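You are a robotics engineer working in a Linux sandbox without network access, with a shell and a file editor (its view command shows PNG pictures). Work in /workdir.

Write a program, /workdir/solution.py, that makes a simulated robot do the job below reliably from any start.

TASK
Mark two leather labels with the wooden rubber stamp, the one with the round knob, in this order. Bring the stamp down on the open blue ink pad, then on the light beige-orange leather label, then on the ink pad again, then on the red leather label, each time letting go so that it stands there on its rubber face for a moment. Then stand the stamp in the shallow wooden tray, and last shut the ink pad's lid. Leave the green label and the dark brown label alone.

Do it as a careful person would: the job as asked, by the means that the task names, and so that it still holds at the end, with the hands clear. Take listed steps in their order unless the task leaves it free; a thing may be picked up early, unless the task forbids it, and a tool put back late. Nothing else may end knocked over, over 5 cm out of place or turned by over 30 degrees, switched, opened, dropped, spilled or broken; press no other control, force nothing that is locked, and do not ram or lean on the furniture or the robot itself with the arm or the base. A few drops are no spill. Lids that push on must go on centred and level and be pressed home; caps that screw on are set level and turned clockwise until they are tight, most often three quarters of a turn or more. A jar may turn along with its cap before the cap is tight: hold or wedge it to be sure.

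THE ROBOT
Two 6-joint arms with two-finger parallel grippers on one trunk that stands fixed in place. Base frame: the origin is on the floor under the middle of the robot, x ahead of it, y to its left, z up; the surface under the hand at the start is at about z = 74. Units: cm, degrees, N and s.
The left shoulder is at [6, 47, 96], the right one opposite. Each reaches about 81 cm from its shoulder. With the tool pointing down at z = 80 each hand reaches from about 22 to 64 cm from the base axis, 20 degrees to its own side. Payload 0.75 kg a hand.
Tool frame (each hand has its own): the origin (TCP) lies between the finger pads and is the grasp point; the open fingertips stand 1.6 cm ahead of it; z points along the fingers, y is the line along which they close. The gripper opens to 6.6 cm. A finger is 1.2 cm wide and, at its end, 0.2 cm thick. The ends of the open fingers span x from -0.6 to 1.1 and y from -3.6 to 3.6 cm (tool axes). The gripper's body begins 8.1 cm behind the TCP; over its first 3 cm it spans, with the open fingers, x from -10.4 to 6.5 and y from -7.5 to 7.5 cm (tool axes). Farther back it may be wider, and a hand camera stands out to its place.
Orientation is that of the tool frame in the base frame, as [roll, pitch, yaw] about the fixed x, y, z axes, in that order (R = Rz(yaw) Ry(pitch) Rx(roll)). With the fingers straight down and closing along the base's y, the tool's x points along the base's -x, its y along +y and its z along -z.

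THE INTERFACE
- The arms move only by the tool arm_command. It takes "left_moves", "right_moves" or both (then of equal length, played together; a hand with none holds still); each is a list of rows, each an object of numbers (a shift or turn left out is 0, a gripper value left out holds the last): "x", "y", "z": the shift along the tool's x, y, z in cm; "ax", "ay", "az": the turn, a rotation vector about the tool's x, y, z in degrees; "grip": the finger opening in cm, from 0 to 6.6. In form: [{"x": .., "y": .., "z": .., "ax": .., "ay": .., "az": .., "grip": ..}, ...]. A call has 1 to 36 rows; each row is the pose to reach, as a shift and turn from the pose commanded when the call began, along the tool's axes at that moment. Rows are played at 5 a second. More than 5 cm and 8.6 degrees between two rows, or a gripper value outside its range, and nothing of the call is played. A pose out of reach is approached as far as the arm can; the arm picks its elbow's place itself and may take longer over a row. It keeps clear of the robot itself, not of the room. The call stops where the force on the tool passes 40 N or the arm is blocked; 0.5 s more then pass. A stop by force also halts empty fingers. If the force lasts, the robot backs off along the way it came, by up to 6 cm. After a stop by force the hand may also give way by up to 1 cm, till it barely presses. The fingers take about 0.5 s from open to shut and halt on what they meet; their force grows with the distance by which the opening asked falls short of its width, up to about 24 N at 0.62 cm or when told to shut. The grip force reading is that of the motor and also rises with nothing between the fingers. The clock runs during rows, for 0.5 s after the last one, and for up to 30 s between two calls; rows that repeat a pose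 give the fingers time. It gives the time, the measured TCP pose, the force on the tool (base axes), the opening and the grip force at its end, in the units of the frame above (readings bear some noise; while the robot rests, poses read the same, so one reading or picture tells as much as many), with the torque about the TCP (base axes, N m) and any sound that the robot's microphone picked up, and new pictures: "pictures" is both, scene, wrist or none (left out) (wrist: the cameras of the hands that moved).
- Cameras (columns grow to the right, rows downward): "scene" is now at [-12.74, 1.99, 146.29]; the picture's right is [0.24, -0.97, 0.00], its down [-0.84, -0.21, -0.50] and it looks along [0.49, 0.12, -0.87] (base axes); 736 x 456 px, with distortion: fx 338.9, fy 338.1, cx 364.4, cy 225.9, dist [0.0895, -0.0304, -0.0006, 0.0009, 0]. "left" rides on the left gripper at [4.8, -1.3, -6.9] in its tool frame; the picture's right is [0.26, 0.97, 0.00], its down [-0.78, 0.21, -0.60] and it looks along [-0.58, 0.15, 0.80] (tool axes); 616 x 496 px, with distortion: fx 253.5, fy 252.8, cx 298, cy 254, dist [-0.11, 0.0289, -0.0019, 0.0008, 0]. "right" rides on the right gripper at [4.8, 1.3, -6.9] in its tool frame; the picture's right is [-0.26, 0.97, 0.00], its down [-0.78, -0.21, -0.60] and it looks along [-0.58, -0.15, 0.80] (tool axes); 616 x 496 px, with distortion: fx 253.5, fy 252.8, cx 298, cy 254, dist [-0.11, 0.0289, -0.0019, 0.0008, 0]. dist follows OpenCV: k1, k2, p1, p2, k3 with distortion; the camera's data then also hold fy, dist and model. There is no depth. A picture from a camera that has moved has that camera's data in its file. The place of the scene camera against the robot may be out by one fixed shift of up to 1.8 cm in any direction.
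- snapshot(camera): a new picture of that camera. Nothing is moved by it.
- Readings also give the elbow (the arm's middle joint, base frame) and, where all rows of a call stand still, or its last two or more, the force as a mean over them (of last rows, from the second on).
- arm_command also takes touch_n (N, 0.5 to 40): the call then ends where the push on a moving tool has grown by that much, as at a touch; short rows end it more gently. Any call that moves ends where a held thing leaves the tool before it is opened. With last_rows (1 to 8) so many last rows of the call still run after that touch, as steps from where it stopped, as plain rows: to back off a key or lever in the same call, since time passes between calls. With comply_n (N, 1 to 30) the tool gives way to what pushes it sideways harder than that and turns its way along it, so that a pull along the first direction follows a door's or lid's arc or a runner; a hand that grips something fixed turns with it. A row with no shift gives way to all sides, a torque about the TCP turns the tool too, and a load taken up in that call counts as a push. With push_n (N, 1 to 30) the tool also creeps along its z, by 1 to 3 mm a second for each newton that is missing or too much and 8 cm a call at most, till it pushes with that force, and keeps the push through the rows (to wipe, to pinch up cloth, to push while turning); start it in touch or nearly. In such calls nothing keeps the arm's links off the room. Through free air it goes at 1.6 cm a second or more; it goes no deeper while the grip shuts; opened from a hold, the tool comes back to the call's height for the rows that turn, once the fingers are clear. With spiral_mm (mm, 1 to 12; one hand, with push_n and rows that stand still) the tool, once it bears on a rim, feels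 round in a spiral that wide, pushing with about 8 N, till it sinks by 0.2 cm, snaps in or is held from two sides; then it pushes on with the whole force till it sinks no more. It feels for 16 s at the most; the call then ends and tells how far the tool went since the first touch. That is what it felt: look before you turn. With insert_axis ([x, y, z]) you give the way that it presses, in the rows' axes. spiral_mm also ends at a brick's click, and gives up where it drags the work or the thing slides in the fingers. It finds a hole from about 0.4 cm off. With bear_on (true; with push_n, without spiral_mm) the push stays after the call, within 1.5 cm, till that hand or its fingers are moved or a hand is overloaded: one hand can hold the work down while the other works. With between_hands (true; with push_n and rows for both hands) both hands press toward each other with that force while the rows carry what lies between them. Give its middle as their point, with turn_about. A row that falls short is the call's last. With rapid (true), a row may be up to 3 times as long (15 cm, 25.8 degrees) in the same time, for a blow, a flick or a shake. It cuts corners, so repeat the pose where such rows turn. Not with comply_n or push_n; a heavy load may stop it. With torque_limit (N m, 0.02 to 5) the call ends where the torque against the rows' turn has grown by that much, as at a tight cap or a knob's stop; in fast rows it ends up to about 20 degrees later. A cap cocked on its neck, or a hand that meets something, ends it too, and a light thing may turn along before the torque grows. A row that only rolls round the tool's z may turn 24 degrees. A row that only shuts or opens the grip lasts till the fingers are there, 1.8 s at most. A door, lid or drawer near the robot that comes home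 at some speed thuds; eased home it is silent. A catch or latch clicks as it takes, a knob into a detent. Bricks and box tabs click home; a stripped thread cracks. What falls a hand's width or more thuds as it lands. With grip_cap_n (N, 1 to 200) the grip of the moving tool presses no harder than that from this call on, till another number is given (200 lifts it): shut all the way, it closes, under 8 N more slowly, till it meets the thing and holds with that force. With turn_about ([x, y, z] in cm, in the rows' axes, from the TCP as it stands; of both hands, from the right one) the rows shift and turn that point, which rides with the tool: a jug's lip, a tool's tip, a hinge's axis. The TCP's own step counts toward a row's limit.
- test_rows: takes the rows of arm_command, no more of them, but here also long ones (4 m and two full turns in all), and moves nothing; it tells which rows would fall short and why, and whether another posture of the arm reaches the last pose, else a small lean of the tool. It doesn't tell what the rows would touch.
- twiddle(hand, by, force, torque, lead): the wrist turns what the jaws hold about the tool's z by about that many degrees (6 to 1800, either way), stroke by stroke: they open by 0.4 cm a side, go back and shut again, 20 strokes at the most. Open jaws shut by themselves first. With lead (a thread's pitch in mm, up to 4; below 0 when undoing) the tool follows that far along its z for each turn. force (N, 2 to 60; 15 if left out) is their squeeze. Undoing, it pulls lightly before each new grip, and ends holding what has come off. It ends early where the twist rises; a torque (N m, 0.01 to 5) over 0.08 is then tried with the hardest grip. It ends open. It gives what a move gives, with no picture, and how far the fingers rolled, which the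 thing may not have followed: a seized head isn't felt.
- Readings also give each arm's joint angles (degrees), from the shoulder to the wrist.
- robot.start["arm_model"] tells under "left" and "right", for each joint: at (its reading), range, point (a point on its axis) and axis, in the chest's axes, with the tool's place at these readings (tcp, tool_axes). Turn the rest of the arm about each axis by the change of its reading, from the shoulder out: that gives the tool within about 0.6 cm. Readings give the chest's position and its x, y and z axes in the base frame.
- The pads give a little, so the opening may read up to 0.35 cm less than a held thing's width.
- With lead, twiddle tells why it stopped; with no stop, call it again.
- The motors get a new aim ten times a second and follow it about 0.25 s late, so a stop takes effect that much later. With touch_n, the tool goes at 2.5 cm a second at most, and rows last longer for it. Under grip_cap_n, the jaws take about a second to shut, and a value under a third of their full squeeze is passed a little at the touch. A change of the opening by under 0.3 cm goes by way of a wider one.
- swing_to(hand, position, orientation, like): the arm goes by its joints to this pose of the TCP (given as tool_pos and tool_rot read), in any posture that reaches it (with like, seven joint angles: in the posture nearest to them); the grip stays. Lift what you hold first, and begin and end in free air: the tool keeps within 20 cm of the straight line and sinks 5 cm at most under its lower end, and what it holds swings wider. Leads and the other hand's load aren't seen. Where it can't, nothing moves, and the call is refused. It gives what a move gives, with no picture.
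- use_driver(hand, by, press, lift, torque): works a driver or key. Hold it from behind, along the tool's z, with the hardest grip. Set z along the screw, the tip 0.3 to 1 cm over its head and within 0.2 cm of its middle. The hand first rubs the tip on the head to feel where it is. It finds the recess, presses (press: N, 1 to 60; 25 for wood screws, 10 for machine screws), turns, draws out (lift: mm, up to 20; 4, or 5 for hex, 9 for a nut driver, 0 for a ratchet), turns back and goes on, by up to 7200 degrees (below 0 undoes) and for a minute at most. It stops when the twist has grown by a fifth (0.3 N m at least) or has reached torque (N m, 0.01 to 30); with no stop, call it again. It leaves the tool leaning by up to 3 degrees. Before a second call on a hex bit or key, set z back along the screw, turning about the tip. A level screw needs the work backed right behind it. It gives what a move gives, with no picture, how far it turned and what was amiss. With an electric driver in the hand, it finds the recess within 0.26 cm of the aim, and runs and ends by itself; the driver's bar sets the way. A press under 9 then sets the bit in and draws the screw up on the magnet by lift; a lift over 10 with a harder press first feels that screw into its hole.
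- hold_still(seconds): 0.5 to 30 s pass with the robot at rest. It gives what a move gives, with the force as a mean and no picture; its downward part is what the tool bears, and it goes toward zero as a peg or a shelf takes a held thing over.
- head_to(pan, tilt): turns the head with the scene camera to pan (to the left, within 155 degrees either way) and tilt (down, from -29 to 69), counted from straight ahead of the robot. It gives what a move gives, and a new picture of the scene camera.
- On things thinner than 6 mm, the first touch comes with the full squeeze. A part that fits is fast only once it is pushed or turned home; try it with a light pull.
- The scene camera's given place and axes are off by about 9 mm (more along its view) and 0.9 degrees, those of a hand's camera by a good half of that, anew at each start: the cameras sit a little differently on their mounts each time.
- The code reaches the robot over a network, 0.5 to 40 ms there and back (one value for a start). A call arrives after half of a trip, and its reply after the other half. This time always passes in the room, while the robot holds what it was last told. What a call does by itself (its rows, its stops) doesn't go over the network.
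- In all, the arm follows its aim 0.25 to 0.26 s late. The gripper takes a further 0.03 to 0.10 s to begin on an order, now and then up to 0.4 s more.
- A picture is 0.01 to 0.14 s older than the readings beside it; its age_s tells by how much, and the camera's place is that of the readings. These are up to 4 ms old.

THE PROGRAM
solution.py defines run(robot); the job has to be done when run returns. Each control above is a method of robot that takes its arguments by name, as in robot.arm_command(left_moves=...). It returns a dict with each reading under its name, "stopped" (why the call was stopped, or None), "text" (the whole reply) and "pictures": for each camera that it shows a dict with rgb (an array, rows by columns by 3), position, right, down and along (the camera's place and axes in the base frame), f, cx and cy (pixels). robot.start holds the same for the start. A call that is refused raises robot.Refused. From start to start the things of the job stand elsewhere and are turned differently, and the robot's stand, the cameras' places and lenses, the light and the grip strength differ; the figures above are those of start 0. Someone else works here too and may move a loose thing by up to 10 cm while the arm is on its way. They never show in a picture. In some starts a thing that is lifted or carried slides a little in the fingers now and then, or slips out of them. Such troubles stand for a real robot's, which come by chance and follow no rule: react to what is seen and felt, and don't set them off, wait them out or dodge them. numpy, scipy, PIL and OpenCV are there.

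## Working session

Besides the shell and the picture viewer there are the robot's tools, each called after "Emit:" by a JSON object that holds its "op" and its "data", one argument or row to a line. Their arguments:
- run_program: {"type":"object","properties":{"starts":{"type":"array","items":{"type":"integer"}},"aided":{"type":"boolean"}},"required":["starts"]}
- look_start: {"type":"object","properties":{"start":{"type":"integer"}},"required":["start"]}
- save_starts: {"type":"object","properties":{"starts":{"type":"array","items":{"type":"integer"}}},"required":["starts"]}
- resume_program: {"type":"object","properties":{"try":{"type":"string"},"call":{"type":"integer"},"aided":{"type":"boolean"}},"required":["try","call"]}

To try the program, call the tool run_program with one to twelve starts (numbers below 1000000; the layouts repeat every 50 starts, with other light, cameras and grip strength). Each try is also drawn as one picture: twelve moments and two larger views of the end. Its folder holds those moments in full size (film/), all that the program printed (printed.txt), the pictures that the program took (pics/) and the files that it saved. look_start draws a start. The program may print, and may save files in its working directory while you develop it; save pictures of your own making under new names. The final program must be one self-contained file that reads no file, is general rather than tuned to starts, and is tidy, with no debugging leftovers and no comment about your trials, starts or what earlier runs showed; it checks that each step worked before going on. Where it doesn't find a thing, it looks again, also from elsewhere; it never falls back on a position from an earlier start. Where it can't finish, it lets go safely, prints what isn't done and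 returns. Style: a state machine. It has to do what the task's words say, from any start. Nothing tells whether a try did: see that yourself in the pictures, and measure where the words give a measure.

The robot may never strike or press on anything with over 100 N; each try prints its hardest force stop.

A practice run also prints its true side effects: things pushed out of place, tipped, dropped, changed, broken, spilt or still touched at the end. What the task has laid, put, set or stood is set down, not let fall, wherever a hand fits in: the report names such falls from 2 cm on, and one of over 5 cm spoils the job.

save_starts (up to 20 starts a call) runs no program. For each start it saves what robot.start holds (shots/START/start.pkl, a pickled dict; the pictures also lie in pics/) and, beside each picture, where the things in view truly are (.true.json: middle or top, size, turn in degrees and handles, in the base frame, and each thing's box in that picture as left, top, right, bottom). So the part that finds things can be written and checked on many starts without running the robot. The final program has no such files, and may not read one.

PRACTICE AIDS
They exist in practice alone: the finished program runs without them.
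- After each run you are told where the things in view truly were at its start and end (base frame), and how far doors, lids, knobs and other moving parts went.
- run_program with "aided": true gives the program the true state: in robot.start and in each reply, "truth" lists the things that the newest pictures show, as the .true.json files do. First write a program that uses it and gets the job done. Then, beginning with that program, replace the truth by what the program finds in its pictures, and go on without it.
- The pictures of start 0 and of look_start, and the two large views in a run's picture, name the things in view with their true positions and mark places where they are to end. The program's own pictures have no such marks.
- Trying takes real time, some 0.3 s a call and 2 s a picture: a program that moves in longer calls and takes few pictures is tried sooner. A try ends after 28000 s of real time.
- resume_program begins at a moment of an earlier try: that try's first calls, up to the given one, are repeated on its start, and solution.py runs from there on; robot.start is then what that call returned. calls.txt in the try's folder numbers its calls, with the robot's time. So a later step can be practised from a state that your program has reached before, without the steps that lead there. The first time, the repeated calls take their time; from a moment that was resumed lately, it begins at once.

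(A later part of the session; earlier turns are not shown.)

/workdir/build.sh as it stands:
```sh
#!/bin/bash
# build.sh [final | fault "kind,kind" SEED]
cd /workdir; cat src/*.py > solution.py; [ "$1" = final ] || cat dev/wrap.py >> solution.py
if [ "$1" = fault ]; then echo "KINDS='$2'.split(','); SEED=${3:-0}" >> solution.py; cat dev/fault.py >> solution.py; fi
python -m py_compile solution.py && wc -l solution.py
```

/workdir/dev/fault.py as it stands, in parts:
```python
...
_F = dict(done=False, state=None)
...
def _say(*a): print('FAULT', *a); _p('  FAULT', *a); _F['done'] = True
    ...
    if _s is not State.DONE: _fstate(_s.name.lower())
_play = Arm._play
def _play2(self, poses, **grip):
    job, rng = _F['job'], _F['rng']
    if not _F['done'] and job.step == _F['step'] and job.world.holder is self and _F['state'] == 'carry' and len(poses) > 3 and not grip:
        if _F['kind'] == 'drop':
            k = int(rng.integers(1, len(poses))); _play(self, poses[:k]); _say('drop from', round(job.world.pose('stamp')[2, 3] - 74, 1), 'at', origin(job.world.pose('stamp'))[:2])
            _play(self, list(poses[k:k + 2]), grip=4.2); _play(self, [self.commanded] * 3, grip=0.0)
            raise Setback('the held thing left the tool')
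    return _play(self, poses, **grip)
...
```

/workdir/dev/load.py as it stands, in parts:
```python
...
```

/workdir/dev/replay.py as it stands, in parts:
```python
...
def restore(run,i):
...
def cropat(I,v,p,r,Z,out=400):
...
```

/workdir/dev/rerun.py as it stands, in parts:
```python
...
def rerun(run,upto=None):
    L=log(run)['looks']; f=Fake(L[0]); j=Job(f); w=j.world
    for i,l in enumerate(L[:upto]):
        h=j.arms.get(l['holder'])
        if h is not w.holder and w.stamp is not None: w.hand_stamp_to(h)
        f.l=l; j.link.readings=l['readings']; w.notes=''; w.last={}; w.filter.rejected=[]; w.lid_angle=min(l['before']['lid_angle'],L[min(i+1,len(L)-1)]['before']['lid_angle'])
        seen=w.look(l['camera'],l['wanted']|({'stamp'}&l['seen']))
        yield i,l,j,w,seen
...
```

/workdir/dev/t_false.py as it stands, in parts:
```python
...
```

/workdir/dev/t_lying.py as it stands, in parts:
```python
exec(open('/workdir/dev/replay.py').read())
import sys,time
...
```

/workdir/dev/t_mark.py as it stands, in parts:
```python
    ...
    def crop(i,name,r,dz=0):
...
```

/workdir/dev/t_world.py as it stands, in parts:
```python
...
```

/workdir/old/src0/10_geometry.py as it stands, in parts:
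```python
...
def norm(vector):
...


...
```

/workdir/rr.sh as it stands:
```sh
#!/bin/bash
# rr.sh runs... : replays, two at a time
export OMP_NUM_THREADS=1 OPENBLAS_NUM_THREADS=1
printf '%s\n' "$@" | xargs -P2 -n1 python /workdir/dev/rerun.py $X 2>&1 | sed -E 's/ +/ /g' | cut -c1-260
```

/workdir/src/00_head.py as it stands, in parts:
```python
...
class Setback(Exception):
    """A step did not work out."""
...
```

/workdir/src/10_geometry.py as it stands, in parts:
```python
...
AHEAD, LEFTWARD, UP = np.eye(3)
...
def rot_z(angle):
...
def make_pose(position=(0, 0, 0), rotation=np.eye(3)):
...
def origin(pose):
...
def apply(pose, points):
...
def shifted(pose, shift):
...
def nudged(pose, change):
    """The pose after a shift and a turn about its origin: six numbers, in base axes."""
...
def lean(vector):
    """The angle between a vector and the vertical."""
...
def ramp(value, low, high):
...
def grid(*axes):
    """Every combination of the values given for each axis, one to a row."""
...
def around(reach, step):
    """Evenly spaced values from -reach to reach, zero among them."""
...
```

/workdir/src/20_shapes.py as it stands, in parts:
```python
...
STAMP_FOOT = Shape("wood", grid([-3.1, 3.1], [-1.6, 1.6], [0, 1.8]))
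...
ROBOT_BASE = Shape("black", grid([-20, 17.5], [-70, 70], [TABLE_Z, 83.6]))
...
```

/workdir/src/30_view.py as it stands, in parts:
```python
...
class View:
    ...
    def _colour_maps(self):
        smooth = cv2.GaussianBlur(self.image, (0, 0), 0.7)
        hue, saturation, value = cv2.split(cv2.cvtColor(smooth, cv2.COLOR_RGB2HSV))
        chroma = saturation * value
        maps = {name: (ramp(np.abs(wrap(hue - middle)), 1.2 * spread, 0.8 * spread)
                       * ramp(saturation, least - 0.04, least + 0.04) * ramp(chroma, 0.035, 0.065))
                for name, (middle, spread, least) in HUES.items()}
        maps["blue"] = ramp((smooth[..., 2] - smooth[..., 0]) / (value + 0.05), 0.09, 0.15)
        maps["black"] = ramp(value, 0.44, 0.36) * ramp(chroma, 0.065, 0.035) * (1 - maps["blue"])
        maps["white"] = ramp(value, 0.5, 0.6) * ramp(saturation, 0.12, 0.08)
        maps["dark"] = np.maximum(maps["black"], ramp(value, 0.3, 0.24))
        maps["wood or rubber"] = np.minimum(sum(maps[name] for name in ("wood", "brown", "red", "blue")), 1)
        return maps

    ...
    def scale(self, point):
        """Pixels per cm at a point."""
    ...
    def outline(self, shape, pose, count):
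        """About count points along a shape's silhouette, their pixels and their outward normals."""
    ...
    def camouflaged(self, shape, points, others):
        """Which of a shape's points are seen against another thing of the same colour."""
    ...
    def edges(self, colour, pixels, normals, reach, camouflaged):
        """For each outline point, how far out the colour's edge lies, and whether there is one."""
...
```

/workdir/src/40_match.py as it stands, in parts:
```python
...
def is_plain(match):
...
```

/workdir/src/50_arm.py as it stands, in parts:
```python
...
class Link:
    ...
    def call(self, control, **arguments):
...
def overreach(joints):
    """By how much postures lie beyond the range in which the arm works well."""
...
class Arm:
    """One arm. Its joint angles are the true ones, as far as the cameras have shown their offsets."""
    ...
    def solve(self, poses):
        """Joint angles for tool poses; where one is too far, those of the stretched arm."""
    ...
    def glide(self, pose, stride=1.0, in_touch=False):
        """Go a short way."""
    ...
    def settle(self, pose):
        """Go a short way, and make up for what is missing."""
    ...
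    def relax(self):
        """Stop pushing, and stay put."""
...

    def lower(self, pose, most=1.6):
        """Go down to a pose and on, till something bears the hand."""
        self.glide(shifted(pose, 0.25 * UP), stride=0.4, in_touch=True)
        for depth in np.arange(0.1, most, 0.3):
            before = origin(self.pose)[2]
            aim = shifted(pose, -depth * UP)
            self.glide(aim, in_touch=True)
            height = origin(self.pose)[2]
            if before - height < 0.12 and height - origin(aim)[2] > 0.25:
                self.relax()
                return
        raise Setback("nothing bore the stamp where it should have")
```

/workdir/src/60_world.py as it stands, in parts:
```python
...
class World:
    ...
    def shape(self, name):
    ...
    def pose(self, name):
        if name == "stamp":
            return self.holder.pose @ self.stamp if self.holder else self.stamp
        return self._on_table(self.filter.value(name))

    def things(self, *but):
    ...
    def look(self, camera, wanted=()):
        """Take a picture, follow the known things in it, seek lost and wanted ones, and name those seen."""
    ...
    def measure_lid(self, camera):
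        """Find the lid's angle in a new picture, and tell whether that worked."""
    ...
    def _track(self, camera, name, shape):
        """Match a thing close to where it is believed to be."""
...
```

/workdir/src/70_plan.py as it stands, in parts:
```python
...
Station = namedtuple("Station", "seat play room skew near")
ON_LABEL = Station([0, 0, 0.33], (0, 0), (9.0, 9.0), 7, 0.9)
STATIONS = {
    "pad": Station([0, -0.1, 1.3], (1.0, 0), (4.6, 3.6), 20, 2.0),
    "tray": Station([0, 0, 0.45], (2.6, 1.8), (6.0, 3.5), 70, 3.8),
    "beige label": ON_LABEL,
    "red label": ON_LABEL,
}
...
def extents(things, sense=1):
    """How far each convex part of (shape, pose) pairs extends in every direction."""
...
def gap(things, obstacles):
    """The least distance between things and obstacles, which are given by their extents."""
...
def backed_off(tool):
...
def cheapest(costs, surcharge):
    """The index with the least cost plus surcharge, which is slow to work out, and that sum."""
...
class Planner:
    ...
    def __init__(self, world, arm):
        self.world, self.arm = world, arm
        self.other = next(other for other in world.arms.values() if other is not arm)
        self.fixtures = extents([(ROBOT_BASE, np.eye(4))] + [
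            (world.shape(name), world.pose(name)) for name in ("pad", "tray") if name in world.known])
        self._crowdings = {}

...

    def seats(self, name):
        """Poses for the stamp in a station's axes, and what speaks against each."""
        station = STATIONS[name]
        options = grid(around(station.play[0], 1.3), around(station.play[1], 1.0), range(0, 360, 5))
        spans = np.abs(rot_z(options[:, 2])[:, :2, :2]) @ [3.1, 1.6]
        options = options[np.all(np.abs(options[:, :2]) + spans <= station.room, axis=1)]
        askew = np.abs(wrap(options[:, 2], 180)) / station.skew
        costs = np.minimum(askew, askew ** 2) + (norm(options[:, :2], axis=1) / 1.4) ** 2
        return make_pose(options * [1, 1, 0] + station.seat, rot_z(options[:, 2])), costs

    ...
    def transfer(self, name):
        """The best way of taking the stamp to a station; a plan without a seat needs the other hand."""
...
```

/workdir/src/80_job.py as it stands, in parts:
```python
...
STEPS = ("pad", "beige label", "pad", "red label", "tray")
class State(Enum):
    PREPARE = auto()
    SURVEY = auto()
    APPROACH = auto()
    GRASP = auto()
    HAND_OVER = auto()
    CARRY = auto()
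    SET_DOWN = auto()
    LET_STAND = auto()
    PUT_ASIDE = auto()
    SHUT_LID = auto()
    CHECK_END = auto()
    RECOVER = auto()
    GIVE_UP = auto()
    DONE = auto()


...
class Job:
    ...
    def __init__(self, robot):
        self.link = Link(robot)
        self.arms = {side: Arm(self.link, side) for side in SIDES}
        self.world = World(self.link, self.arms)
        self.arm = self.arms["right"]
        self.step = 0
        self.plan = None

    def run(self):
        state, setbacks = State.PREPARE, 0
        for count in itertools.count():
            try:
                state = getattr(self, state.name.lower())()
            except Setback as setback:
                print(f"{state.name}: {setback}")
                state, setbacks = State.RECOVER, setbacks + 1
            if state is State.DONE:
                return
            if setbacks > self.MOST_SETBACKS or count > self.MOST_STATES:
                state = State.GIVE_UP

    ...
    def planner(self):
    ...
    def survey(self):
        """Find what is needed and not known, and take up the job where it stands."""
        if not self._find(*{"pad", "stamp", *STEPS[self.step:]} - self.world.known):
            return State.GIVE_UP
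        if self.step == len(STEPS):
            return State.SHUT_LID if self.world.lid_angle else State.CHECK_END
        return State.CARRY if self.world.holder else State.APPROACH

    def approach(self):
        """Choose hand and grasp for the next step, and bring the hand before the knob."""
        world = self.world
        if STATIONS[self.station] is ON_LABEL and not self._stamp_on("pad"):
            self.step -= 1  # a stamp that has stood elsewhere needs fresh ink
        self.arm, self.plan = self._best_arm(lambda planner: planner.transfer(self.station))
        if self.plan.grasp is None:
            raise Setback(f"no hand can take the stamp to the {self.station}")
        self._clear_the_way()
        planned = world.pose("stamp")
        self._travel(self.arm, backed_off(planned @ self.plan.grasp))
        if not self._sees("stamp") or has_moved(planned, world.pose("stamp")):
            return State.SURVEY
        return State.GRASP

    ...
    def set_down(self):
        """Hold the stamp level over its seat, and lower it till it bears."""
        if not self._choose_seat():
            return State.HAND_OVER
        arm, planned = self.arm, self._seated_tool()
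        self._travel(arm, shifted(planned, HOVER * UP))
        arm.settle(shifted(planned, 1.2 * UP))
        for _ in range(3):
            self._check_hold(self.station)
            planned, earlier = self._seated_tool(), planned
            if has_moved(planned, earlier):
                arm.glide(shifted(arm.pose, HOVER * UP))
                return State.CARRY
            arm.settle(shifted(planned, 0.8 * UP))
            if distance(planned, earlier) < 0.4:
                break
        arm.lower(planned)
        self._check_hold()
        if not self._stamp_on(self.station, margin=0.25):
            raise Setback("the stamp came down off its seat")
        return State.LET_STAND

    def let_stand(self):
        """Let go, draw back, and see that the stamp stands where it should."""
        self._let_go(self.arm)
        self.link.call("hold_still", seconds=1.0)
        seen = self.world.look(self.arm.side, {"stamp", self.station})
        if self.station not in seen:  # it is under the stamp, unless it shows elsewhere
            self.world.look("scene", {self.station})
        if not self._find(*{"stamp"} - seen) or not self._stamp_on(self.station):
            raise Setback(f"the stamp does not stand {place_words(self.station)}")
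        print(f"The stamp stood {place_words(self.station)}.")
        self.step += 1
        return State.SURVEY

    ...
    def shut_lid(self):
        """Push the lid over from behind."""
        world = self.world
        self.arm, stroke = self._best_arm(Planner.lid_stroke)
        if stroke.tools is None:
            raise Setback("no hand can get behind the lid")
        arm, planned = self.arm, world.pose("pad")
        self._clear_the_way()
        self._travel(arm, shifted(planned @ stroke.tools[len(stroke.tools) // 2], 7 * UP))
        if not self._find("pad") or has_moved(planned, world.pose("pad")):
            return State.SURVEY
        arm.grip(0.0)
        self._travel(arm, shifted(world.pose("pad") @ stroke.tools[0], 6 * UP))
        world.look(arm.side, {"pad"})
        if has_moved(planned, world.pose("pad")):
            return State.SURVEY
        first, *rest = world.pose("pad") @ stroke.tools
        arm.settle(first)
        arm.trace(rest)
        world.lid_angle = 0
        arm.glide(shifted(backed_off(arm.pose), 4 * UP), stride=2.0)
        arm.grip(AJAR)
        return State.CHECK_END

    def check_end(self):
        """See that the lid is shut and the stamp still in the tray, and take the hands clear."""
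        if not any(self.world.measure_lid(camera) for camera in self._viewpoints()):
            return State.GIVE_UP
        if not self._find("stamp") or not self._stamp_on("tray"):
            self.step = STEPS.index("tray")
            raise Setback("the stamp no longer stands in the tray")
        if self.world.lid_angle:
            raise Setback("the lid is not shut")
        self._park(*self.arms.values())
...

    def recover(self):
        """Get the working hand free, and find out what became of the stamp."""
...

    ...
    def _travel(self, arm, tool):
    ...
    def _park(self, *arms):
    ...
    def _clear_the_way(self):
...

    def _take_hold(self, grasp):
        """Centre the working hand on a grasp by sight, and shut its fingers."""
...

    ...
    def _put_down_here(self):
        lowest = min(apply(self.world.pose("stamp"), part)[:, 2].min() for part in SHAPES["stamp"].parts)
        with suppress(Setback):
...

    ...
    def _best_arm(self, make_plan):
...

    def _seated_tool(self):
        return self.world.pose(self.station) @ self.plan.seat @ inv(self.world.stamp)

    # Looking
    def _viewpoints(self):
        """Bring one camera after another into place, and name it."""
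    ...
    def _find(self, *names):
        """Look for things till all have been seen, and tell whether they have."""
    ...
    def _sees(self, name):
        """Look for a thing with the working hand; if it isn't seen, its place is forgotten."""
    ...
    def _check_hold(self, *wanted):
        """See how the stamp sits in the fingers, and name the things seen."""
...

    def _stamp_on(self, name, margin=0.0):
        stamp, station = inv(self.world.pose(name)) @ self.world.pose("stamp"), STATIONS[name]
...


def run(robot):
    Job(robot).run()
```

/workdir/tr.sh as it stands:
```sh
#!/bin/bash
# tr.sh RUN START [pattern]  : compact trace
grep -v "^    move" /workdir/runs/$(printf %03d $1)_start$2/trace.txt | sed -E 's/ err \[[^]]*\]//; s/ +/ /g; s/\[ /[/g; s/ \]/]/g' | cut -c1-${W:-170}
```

View /workdir/view/a.png

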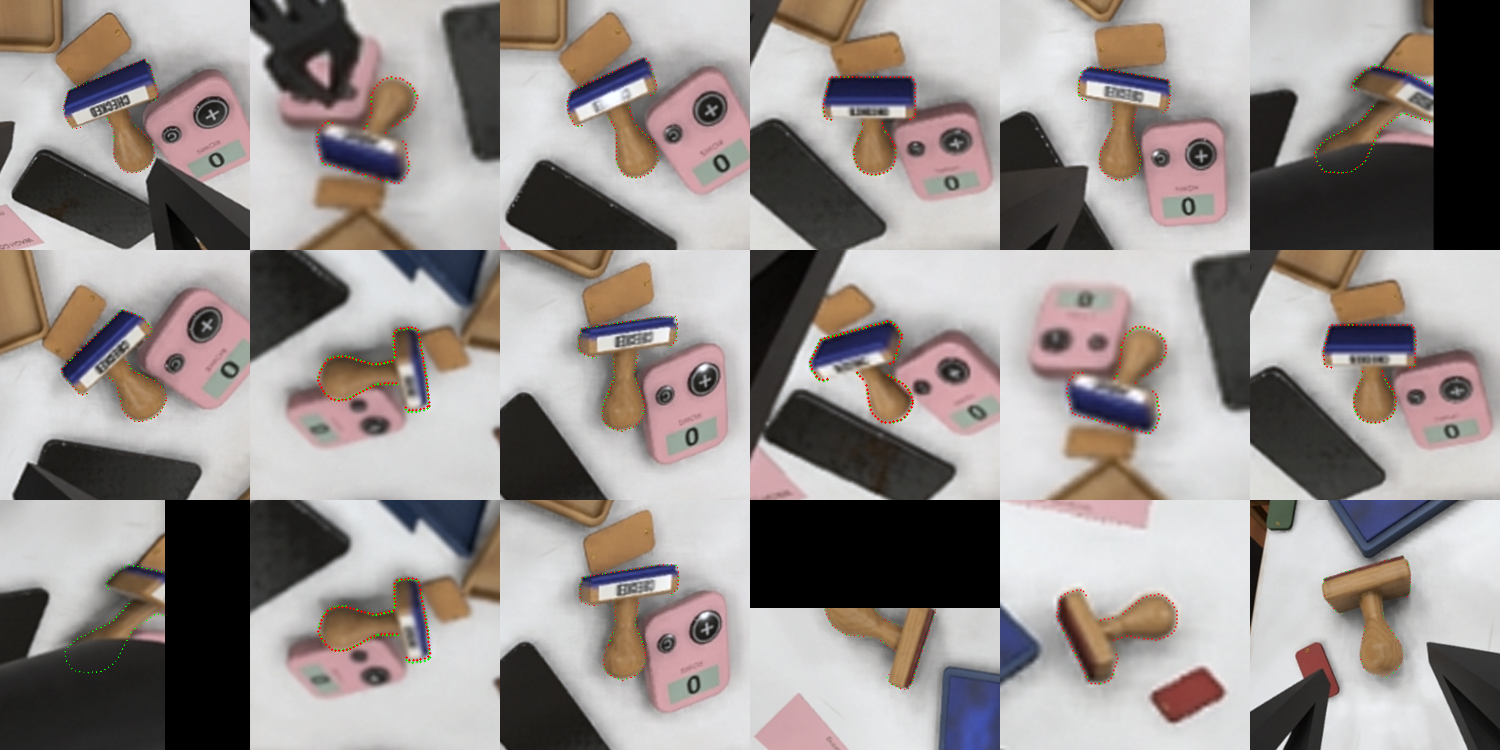

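```bash
cd /workdir && export OMP_NUM_THREADS=1 OPENBLAS_NUM_THREADS=1 && python - <<'E'
from dev.ed import *
sub('70','''        self.fixtures = extents([(ROBOT_BASE, np.eye(4))] + [
            (world.shape(name), world.pose(name)) for name in ("pad", "tray") if name in world.known])''','''        self.fixtures = extents([(ROBOT_BASE, np.eye(4))] + [
            (world.shape(name), world.pose(name)) for name in ("pad", "tray", "row counter") if name in world.known])''')
sub('70','''    def seats(self, name):
''','''    def _middle(self, name):
        """Where the stamp's foot belongs. It overhangs a label, so there it shifts away from close neighbours."""
        if STATIONS[name] is not ON_LABEL:
            return STATIONS[name].seat
        shifts = grid(around(0.6, 0.15), around(0.6, 0.15), [0])
        feet = self.world.pose(name) @ make_pose(shifts)
        best, _ = cheapest(np.where(norm(shifts, axis=1) < 0.65, norm(shifts, axis=1), np.inf),
                           lambda index: 3 * ramp(gap([(STAMP_FOOT, feet[index])], self.fixtures), 0.5, -0.5))
        return shifts[best] + ON_LABEL.seat

    def seats(self, name):
''')
sub('70','make_pose(options * [1, 1, 0] + station.seat,','make_pose(options * [1, 1, 0] + self._middle(name),')
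sub('70','(9.0, 9.0), 7, 0.9)','(9.0, 9.0), 7, 1.1)')
cut('50','    def lower(self','\0' and None,'''    def lower(self, pose, most=2.0):
        """Go down to a pose and on, till something bears the hand and it presses lightly."""
        self.glide(shifted(pose, 0.25 * UP), stride=0.4, in_touch=True)
        for depth in np.arange(0.1, most, 0.3):
            before = origin(self.pose)[2]
            aim = shifted(pose, -depth * UP)
            self.glide(aim, in_touch=True)
            height = origin(self.pose)[2]
            if before - height < 0.12 and height - origin(aim)[2] > 0.55:
                self.relax()
                return
        raise Setback("nothing bore the stamp where it should have")


''')
sub('80','''        arm.lower(planned)
        self._check_hold()
        if not self._stamp_on(self.station, margin=0.25):
            raise Setback("the stamp came down off its seat")
        return State.LET_STAND
''','''        for leeway in (0.35, 0.45 + 0.05 * self.setbacks):
            arm.lower(self._seated_tool())
            self._check_hold()
            miss = origin(self.world.pose("stamp") - self._seat())
            if self._stamp_on(self.station) and norm(miss[:2]) < leeway + 0.25 and miss[2] < leeway:
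                return State.LET_STAND
            arm.settle(shifted(self._seated_tool(), (0.8 + max(miss[2], 0)) * UP))
        raise Setback("the stamp came down off its seat")
''')
sub('80','''    def _seated_tool(self):
        return self.world.pose(self.station) @ self.plan.seat @ inv(self.world.stamp)
''','''    def _seat(self):
        return self.world.pose(self.station) @ self.plan.seat

    def _seated_tool(self):
        return self._seat() @ inv(self.world.stamp)
''')
cut('80','    def _stamp_on(','def run(robot)','''    def _stamp_on(self, name):
        stamp, station = inv(self.world.pose(name)) @ self.world.pose("stamp"), STATIONS[name]
        return norm((origin(stamp) - station.seat)[:2]) < station.near and lean(stamp[:3, 2]) < 8


''')
sub('80','''        self.plan = None

    def run(self):
        state, setbacks = State.PREPARE, 0
''','''        self.plan = None
        self.setbacks = 0

    def run(self):
        state = State.PREPARE
''')
sub('80','''                state, setbacks = State.RECOVER, setbacks + 1
''','''                self.setbacks += 1
                state = State.RECOVER
''')
sub('80','if setbacks > self.MOST','if self.setbacks > self.MOST')
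sub('80','SHAPES["stamp"].parts','STAMP.parts')
sub('dev/rerun.py',"l['wanted']|({'stamp'}&l['seen'])","l['wanted']|({'stamp'}&l['seen'])|({'row counter'} if i in(0,3) else set())")
E
python dev/t_false.py 0 > /tmp/f0 & python dev/t_false.py 1 > /tmp/f1; wait; cat /tmp/f0 /tmp/f1 | cut -c1-250
```

```text
6  | scene sta v0.63 m0.70 [53.  1. 77.] 107
14  | scene sta v1.00 m0.69 [35. 12. 79.] 107
18  | scene bei v0.59 m0.70 [38. 16. 74.] 0
11  | right pad v0.85 m0.77 [ 56. -17.  74.] 0
13  | right bei v0.55 m0.72 [29. -6. 74.] 0
```

```bash
cd /workdir && export OMP_NUM_THREADS=1 OPENBLAS_NUM_THREADS=1 && python - <<'E'
from dev.ed import *
cut('80','        for leeway in (0.35','    def let_stand','''        arm.lower(planned)
        self._check_hold()
        miss = origin(self.world.pose("stamp")) - origin(self._seat())
        if miss[2] > 0.45 + 0.05 * self.setbacks:  # the leeway grows, in case the height is misjudged
            raise Setback("the stamp stopped above its seat")
        if norm(miss[:2]) > 0.6 * STATIONS[self.station].near or not self._stamp_on(self.station):
            raise Setback("the stamp came down off its seat")
        return State.LET_STAND

''')
E
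./rr.sh 11/2 11/17 12/19 12/68 12/60 14/110 12/35 12/65 > /tmp/a; python - <<'E'
from dev.ed import *
sub('30','''/ (value + 0.05), 0.09, 0.15)
        maps["black"] = ramp(value, 0.44, 0.36) * ramp(chroma, 0.065, 0.035) * (1 - maps["blue"])''','''/ (value + 0.05), 0.09, 0.15) * ramp(hue, 190, 198)
        maps["black"] = ramp(value, 0.44, 0.36) * ramp(chroma, 0.065, 0.035) * (1 - maps["blue"])''')
E
./rr.sh 11/2 11/17 12/19 12/68 12/60 14/110 12/35 12/65 > /tmp/b; sort /tmp/a; echo; sort /tmp/b
```

```text
11/17 rms [0.05 0.14 0.1 ] max [0.12 0.33 0.19] logged [0.06 0.15 0.09] tilt 0.7 1.3 unseen 39pa rejected 17s
11/2 rms [0.05 0.09 0.09] max [0.15 0.31 0.17] logged [0.06 0.08 0.06] tilt 0.8 3.0 unseen rejected 17s
12/19 rms [0.09 0.06 0.08] max [0.24 0.19 0.2 ] logged [0.09 0.05 0.08] tilt 0.5 1.1 unseen 0pa 1pa 2pa 17be 32re 33re 42pa 44st 46st 47st rejected 19s
12/35 rms [0.06 0.1 0.11] max [0.12 0.25 0.23] logged [0.06 0.1 0.11] tilt 0.5 0.9 unseen 19be 34re 35re 49pa rejected 16s
12/60 rms [0.09 0.08 0.14] max [0.33 0.2 0.37] logged [0.1 0.08 0.15] tilt 1.0 2.1 unseen 0tr 1tr 2tr 8pa 15be 17be 18be 30re 32re 33re 42pa 44st 45st 46st rejected 12s
12/65 rms [0.1 0.07 0.09] max [0.25 0.16 0.18] logged [0.09 0.07 0.09] tilt 0.7 1.2 unseen 16be 18be 19be 42pa 44st 45st 46st 49st 50st 51st 52st rejected 24s
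12/68 rms [0.07 0.09 0.13] max [0.19 0.18 0.22] logged [0.07 0.09 0.13] tilt 0.5 0.9 unseen 8pa 17be 48pa 50st rejected 18s
14/110 rms [0.04 0.05 0.12] max [0.09 0.12 0.21] logged [0.04 0.06 0.12] tilt 0.7 1.8 unseen 0tr 3tr 20be 22be 23be 37re 38re 49st rejected 12s

11/17 rms [0.05 0.14 0.1 ] max [0.12 0.33 0.2 ] logged [0.06 0.15 0.09] tilt 0.7 1.2 unseen 39pa rejected 15s
11/2 rms [0.05 0.09 0.09] max [0.15 0.31 0.17] logged [0.06 0.08 0.06] tilt 0.8 2.9 unseen rejected 15s
12/19 rms [0.1 0.06 0.08] max [0.25 0.19 0.2 ] logged [0.09 0.05 0.08] tilt 0.6 1.1 unseen 0pa 1pa 2pa 17be 32re 33re 42pa 44st 46st 47st rejected 20s
12/35 rms [0.06 0.1 0.11] max [0.12 0.25 0.23] logged [0.06 0.1 0.11] tilt 0.5 0.9 unseen 19be 34re 35re 49pa rejected 17s
12/60 rms [0.1 0.08 0.14] max [0.33 0.2 0.37] logged [0.1 0.08 0.15] tilt 0.9 2.1 unseen 0tr 1tr 2tr 8pa 15be 17be 18be 30re 32re 33re 42pa 44st 46st 47st rejected 17s
12/65 rms [0.1 0.07 0.09] max [0.25 0.16 0.18] logged [0.09 0.07 0.09] tilt 0.7 1.2 unseen 16be 18be 19be 42pa 44st 45st 46st 49st 50st 51st 52st rejected 26s
12/68 rms [0.07 0.09 0.13] max [0.19 0.18 0.22] logged [0.07 0.09 0.13] tilt 0.5 0.9 unseen 8pa 17be 48pa 50st rejected 19s
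14/110 rms [0.07 0.07 0.15] max [0.26 0.18 0.35] logged [0.04 0.06 0.12] tilt 1.1 3.2 unseen 0tr 3tr 20be 22be 23be 37re 38re 49st rejected 16s
```

```bash
cd /workdir && export OMP_NUM_THREADS=1 OPENBLAS_NUM_THREADS=1 && grep -n 'maps\["blue"\] =' src/30_view.py; X=-v ./rr.sh 12/65 | tail -11; W=150 ./tr.sh 12 65 | tail -9; X=-v ./rr.sh 14/110 > /tmp/b; sed -i 's/ \* ramp(hue, 190, 198)//' src/30_view.py;  X=-v ./rr.sh 14/110 > /tmp/a; paste <(cut -c1-100 /tmp/a) <(cut -c1-100 /tmp/b) | sed -n '1,20p' | cut -c1-200
```

```text
53:        maps["blue"] = ramp((smooth[..., 2] - smooth[..., 0]) / (value + 0.05), 0.09, 0.15) * ramp(hue, 190, 198)
43 left pa10/97 re10/100 gr10/98 
44 left pa10/97 re10/100 gr10/98 S:st8/38 
45 scene pa10/100 tr10/95 re10/100 gr10/100 br10/100 be10/100 st10/56 S:st10/64 
46 left pa10/100 re10/100 gr10/100 S:st10/37 
47 scene pa10/100 tr10/94 re10/100 gr10/100 br10/100 be10/100 st8/67 d [-1.33 -1.25 -1.45] lean 0.1/0
48 left tr9/98 gr10/100 br4/81 be10/100 st5/78 br4/80 d [-1.38 -3.16 -1.52] lean 2.0/0
49 right tr4/96 re10/100 gr10/100 tr3/95 S:st5/77 
50 left pa10/83 tr4/100 br10/95 be10/100 tr4/100 S:st5/74 
51 right pa9/100 re10/95 gr3/100 be7/100 S:st7/77 gr3/100 
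52 left pa10/92 tr7/97 re10/100 gr10/99 be10/100 st10/56 S:st10/51 
12/65 rms [0.1 0.07 0.09] max [0.25 0.16 0.18] logged [0.09 0.07 0.09] tilt 0.7 1.2 unseen 16be 18be 19be 42pa 44st 45st 46st 49st 50st 51st 52st rejected 28s
 look 45 c167 scene pa10/100 tr10/95 re10/100 gr10/100 br10/100 be10/100 st10/54 S:st10/64 | true [32.3, 19.5, 78.4] tilt 0 d [0.69 -0.1 -0.07]
 look 46 c169 left pa10/100 re10/100 gr10/100 S:st0/0 | true [32.3, 19.5, 78.4] tilt 0 d [0.69 -0.1 -0.07]
 look 47 c171 scene pa10/100 tr10/94 re10/100 gr10/100 br10/100 be10/100 st10/62 S:st10/61 | true [32.3, 19.5, 78.4] tilt 0 d [0.69 -0.1 -0.07]
 look 48 c173 left tr9/98 gr10/100 br4/81 be10/100 st9/65 S:st8/68 br4/80 | true [32.3, 19.5, 78.4] tilt 0 d [0.69 -0.1 -0.07]
 look 49 c176 right tr4/96 re10/100 gr10/100 tr4/96 S:st6/68 | true [32.3, 19.5, 78.4] tilt 0 d [0.69 -0.1 -0.07]
 look 50 c179 left pa10/83 tr4/100 br10/95 be10/100 tr4/100 S:st5/68 | true [32.3, 19.5, 78.4] tilt 0 d [0.69 -0.1 -0.07]
 look 51 c182 right pa9/100 re10/95 gr3/100 be7/100 S:st0/0 gr3/100 | true [32.3, 19.5, 78.4] tilt 0 d [0.69 -0.1 -0.07]
 look 52 c185 left pa10/93 tr7/97 re10/100 gr10/99 be10/100 st10/76 knob [5.45 -0.02 18.1] lean 2.1 z 73.93 | true [32.3, 19.5, 78.4] tilt 0 d [0.73 -
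 on tray True [-0.01 -0.9 -0.07] yaw 5 lean 2.1 | TRUE [-0.7 -0.3] foot 74.5 yaw 6.0 tilt 0
0 scene S:pa10/97 S:tr10/65 S:st10/100 S:re10/100 S:gr5/91 S:br10/100 S:be10/100 S:ro10/68 d [-0.12 	0 scene S:pa10/97 S:tr10/65 S:st10/100 S:re10/100 S:gr5/91 S:br10/100 S:be10/100 S:ro10/68 d [-0.12
1 left pa5/98 br10/97 be10/100 pa5/99 S:tr9/100 S:gr0/0 	1 left pa5/98 br10/97 be10/100 pa5/99 S:tr9/100 S:gr0/0 
2 right pa4/100 re6/100 be6/100 pa4/100 re6/100 S:gr10/51 	2 right pa4/100 re6/100 be6/100 pa4/100 re6/100 S:gr10/51 
3 scene pa10/96 tr10/64 re10/100 br10/100 be10/100 tr10/62 S:tr10/62 st10/100 S:gr10/52 S:ro10/66 d 	3 scene pa10/96 tr10/64 re10/100 br10/100 be10/100 tr10/62 S:tr10/62 st10/100 S:gr10/52 S:ro10/66 d
4 right pa6/87 tr6/97 re7/89 br10/92 be10/98 pa6/86 tr6/99 st10/100 d [-0.02 0.1 -0.19] lean 0.1/0	4 right pa6/87 tr6/97 re7/89 br10/92 be10/98 pa6/86 tr6/99 st10/100 d [-0.02 0.1 -0.19] lean 0.1/0
5 right pa5/94 tr3/100 br10/84 be10/92 pa5/94 tr3/96 st10/100 d [-0.01 0.01 -0.15] lean 0.2/0	5 right pa5/94 tr3/100 br10/84 be10/92 pa5/94 tr3/96 st10/100 d [-0.01 0.01 -0.15] lean 0.2/0
6 right re8/99 br10/87 be10/98 st8/99 d [ 0.01 -0. -0.15] lean 0.4/0	6 right re8/99 br10/87 be10/98 st8/99 d [ 0.01 -0. -0.15] lean 0.4/0
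7 right pa7/96 re10/99 br7/99 be10/100 st10/100 d [-0.03 -0. -0.08] lean 0.3/0	7 right pa7/96 re10/99 br7/99 be10/100 st10/100 d [-0.03 -0. -0.08] lean 0.3/0
8 right pa5/94 tr4/96 re9/100 br10/93 be10/99 pa5/93 tr4/98 st10/100 d [-0.04 0.02 -0.14] lean 0.1/0	8 right pa5/94 tr4/96 re9/100 br10/93 be10/99 pa5/93 tr4/98 st10/100 d [-0.04 0.02 -0.14] lean 0.1/
9 right pa4/98 tr4/96 re3/89 br10/86 be10/96 pa4/98 tr4/96 st10/100 re3/89 d [-0.04 0.02 -0.1 ] lean	9 right pa4/98 tr4/96 re3/89 br10/86 be10/96 pa4/98 tr4/96 st10/100 re3/89 d [-0.04 0.02 -0.1 ] lea
10 right re10/98 br3/0 be7/98 st8/99 br3/0 d [-0. 0.04 -0.12] lean 0.3/0	10 right re10/98 br3/0 be7/98 st8/99 br3/0 d [-0. 0.04 -0.12] lean 0.3/0
11 right pa7/98 tr6/99 tr6/99 st7/95 d [-0.06 -0.06 -0.11] lean 0.3/1	11 right pa7/98 tr6/99 tr6/99 st7/95 d [-0.06 -0.06 -0.11] lean 0.3/1
12 right pa4/98 tr6/95 pa4/98 st8/99 d [-0.08 -0.06 -0.07] lean 0.8/1	12 right pa4/98 tr6/95 pa4/98 st8/99 d [-0.08 -0.06 -0.07] lean 0.8/1
13 right pa3/89 tr6/86 pa3/89 tr6/86 st8/94 d [ 0.03 -0.03 -0.09] lean 1.8/0	13 right pa3/89 tr6/86 pa3/89 tr6/86 st8/94 d [ 0.03 -0.03 -0.09] lean 1.8/0
14 right pa7/99 tr5/93 tr5/93 st9/99 d [ 0.05 -0.02 -0.13] lean 0.2/0	14 right pa7/99 tr5/93 tr5/93 st9/99 d [ 0.05 -0.02 -0.13] lean 0.2/0
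15 left pa8/93 st10/100 d [-0.03 -0.03 -0.07] lean 0.6/0	15 left pa8/94 st10/100 d [-0.03 -0.03 -0.07] lean 0.6/0
16 left pa6/89 pa6/89 st10/100 d [-0.04 -0.03 -0.04] lean 0.7/0	16 left pa6/89 pa6/89 st10/100 d [-0.04 -0.03 -0.04] lean 0.7/0
17 left pa6/96 pa6/96 st10/100 d [-0.02 -0.03 -0.07] lean 0.7/0	17 left pa6/96 pa6/96 st10/100 d [-0.02 -0.03 -0.07] lean 0.7/0
18 left pa7/92 st7/98 d [-0.06 -0.04 -0.06] lean 0.6/1	18 left pa7/92 st7/97 d [-0.06 -0.04 -0.06] lean 0.6/1
19 left br10/98 be10/100 st7/100 d [-0.07 0.03 -0.01] lean 1.1/1	19 left br10/98 be10/100 st7/100 d [-0.06 0.03 -0.02] lean 1.0/1
```

```bash
cd /workdir && export OMP_NUM_THREADS=1 OPENBLAS_NUM_THREADS=1 && diff <(cut -c1-100 /tmp/a) <(cut -c1-100 /tmp/b) | grep -E "^[<>] (2[3-9]|4[0-9]) " | sort -k2,2n -s | head -40; grep -c . /dev/null; for f in runs/01[2-4]_start*/trace.txt; do echo -n "$(echo $f | cut -d/ -f2 | sed 's/_start/\//'):$(sed -n '/^CHECK_END/,$p' $f | grep -c 'look ') "; done; cat > dev/t_crop.py <<'E'
# t_crop.py name run:i,i,... : crops around a thing with its logged outline; red = no edge
exec(open('/workdir/dev/replay.py').read())
out=[]; name=sys.argv[1]
for a in sys.argv[2:]:
    run,ids=a.split(':')
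    for i in map(int,ids.split(',')):
        j,w,l=restore(run,i); w.look(l['camera']); v=w.views[l['camera']]; sh=w.shape(name); m=w._track(l['camera'],name,sh); P=m.pose
        Z=4; I=cv2.resize(np.clip(v.image[...,::-1]*240,0,255).astype(np.uint8),None,fx=Z,fy=Z,interpolation=cv2.INTER_CUBIC)
        pts,px,nr=v.outline(sh,P,100); off,fd=v.edges(sh.colour,px,nr,2.5,v.camouflaged(sh,apply(P,pts),w.things(name)))
        for q,o,f in zip(px,off,fd): cv2.circle(I,tuple(np.round((q+.5)*Z).astype(int)),int(l['camera']!='scene'),(0,255,0) if f and abs(o)<.6+.06*v.scale(origin(P)) else (255,0,0) if f else (0,0,255),-1)
        c=cropat(I,v,apply(P,sh.middle),8,Z,370); cv2.putText(c,f'{run}:{i} {m.visible:.2f} {m.support:.2f}',(3,14),0,.5,(0,0,255)); out.append(c)
n=(len(out)+3)//4; out+=[out[0]*0]*4
cv2.imwrite('/workdir/view/crop.png',np.vstack([np.hstack(out[4*k:4*k+4]) for k in range(n)]))
E
python dev/t_crop.py stamp 12/65:45,47,48,52 12/60:45,47 12/19:45,48
```

```text
< 23 scene pa10/97 tr10/64 re10/100 br10/100 tr10/64 S:tr10/64 S:be3/56 
> 23 scene pa10/97 tr10/65 re10/100 br10/100 tr10/64 S:tr10/64 S:be3/58 
< 24 left tr4/98 br10/97 tr4/98 st10/100 d [ 0.03 0.04 -0.21] lean 0.2/0
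> 24 left tr4/100 br10/97 tr4/98 st10/100 d [ 0.03 0.04 -0.21] lean 0.2/0
< 26 left tr3/98 br10/97 tr3/98 st7/100 d [-0.02 0.07 -0.04] lean 0.5/0
> 26 left tr3/98 br10/97 tr3/98 st7/100 d [-0.02 0.07 -0.04] lean 0.6/0
< 29 left pa5/94 pa5/94 st7/100 d [ 0.01 0. -0.11] lean 0.7/0
> 29 left pa5/95 pa5/95 st7/100 d [ 0.01 0. -0.11] lean 0.7/0
< 40 left st9/97 d [-0.03 -0.08 -0.07] lean 0.4/0
> 40 left st10/97 d [-0.03 -0.08 -0.07] lean 0.4/0
< 42 left tr6/100 br10/100 st6/95 d [-0.04 -0. -0.01] lean 1.3/1
> 42 left tr6/100 br10/100 st7/95 d [ 0.07 -0.03 -0.07] lean 1.9/1
< 43 left tr7/100 br7/97 be6/100 st7/97 d [ 0.01 -0.09 -0.1 ] lean 0.5/0
> 43 left tr7/100 br7/97 be6/100 st8/89 d [ 0.12 -0.17 -0.25] lean 2.1/0
< 44 left tr6/100 br7/98 be8/100 st7/93 d [ 0.02 -0.08 -0.05] lean 1.0/0
> 44 left tr6/100 br7/98 be7/100 st8/87 d [ 0.26 -0.18 -0.35] lean 3.2/0
< 45 left tr9/100 br10/99 be10/100 st10/94 d [ 0.03 -0.02 -0.13] lean 0.1/0
> 45 left tr9/100 br10/99 be10/100 st10/94 d [ 0.05 -0.02 -0.19] lean 0.3/0
0
012/19:6 012/21:3 012/26:6 012/28:3 012/34:2 012/35:2 012/58:4 012/60:5 012/61:2 012/62:3 012/65:10 012/68:3 013/120:2 013/122:5 013/123:6 013/124:6 013/125:3 013/129:3 013/130:6 013/131:6 014/100:3 014/101:6 014/103:6 014/104:0 014/108:4 014/110:3 
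```

View /workdir/view/crop.png

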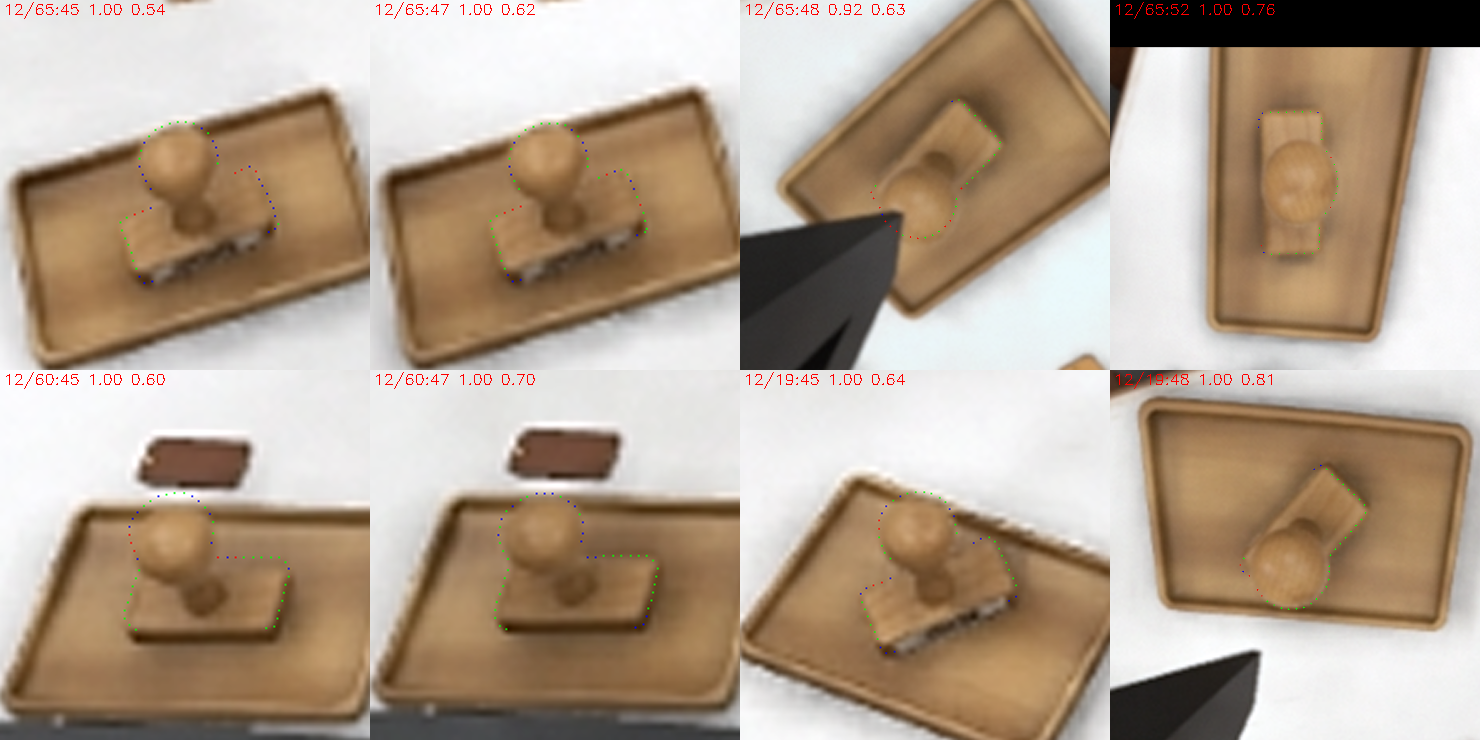

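```bash
cd /workdir && export OMP_NUM_THREADS=1 OPENBLAS_NUM_THREADS=1 && python - <<'E'
from dev.ed import *
sub('30','''        maps["blue"] = ramp((smooth[..., 2] - smooth[..., 0]) / (value + 0.05), 0.09, 0.15)
        maps["black"] = ramp(value, 0.44, 0.36) * ramp(chroma, 0.065, 0.035) * (1 - maps["blue"])''','''        bluish = ramp((smooth[..., 2] - smooth[..., 0]) / (value + 0.05), 0.09, 0.15)
        maps["blue"] = bluish * ramp(hue, 188, 196)
        maps["black"] = ramp(value, 0.44, 0.36) * ramp(chroma, 0.065, 0.035) * (1 - bluish)''')
sub('60','''        if name == "stamp":
            self.stamp = inv(self.holder.pose)''','''        if name == "stamp":
            if camera == "scene" and not is_plain(match):
                return False
            self.stamp = inv(self.holder.pose)''')
sub('80','    CHECK_END = auto()\n','    CHECK_LID = auto()\n    CHECK_TRAY = auto()\n')
sub('80','else State.CHECK_END','else State.CHECK_LID')
sub('80','        return State.CHECK_END','        return State.CHECK_LID')
cut('80','    def check_end(self):','    def recover(self):','''    def check_lid(self):
        """See that the lid is shut."""
        if not any(self.world.measure_lid(camera) for camera in self._viewpoints()):
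            return State.GIVE_UP
        if self.world.lid_angle:
            raise Setback("the lid is not shut")
        print("The ink pad's lid is shut.")
        return State.CHECK_TRAY

    def check_tray(self):
        """See that the stamp still stands in the tray, and take the hands clear."""
        if "stamp" not in self.world.look("scene", {"stamp"}):
            self._face_stamp("tray")
            self._find("stamp")
        if not self._stamp_on("tray"):
            self.step = STEPS.index("tray")
            raise Setback("the stamp no longer stands in the tray")
        self._park(*self.arms.values())
        print("The job is done.")
        return State.DONE

''')
cut('80','''        self.arm, self.plan = self._best_arm(lambda planner: planner.transfer(self.station))''','''        if not self._sees("stamp") or has_moved''','''        planned = world.pose("stamp")
        if not self._face_stamp(self.station):
            raise Setback(f"no hand can take the stamp to the {self.station}")
''')
sub('80','''        """Choose hand and grasp for the next step, and bring the hand before the knob."""''','''        """Bring a hand before the knob, and see that the stamp is still there."""''')
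sub('80','''    def _take_hold(self, grasp):''','''    def _face_stamp(self, station):
        """Choose hand and grasp for taking the stamp to a station, go before it, and tell whether any will do."""
        self.arm, self.plan = self._best_arm(lambda planner: planner.transfer(station))
        if self.plan.grasp is None:
            return False
        self._clear_the_way()
        self._travel(self.arm, backed_off(self.world.pose("stamp") @ self.plan.grasp))
        return True

    def _take_hold(self, grasp):''')
sub('80','''    def _stamp_on(self, name):
''','''    def _stamp_on(self, name):
        if not {"stamp", name} <= self.world.known:
            return False
''')
sub('dev/fault.py','''_play = Arm._play
''','''_lower = Arm.lower
def _lower2(self, pose, **k):
    _lower(self, pose, **k)
    if _F['kind'] == 'press' and _F['job'].step < 2:
        here = self.pose; self.glide(shifted(here, -3.0 * UP), in_touch=True); _say('press', self.link.call('hold_still', seconds=1)[self.side + '_force']); self.glide(here, in_touch=True); self.relax()
Arm.lower = _lower2
_play = Arm._play
''')
sub('dev/fault.py','''        if _F['kind'] == 'drop':
            k = int(rng.integers(1, len(poses))); _play(self, poses[:k]); _say(''','''        if _F['kind'] in ('drop', 'tip'):
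            k = int(rng.integers(1, len(poses))); _play(self, poses[:k])
            if _F['kind'] == 'tip':
                turn = max((np.r_[0, 0, 1, rot_z(a) @ [38, 0, 0]] for a in rng.uniform(0, 360, 2)), key=lambda t: -overreach(self.solve(nudged(self.commanded, t))))
                _F['done'] = True; self.glide(nudged(self.pose, turn), stride=2); poses = [self.commanded] * 99
            _say(''')
E
./rr.sh 14/110 12/65; ./build.sh fault tip 1
```

```text
14/110 rms [0.04 0.06 0.12] max [0.09 0.12 0.21] logged [0.04 0.06 0.12] tilt 0.7 1.8 unseen 0tr 3tr 20be 22be 23be 37re 38re 49st 50st rejected 27s
12/65 rms [0.09 0.07 0.15] max [0.25 0.16 0.58] logged [0.09 0.07 0.15] tilt 0.7 1.2 unseen 16be 18be 19be 42pa 44st 45st 46st 47st 48st 49st 50st 51st rejected 40s
1727 solution.py
```

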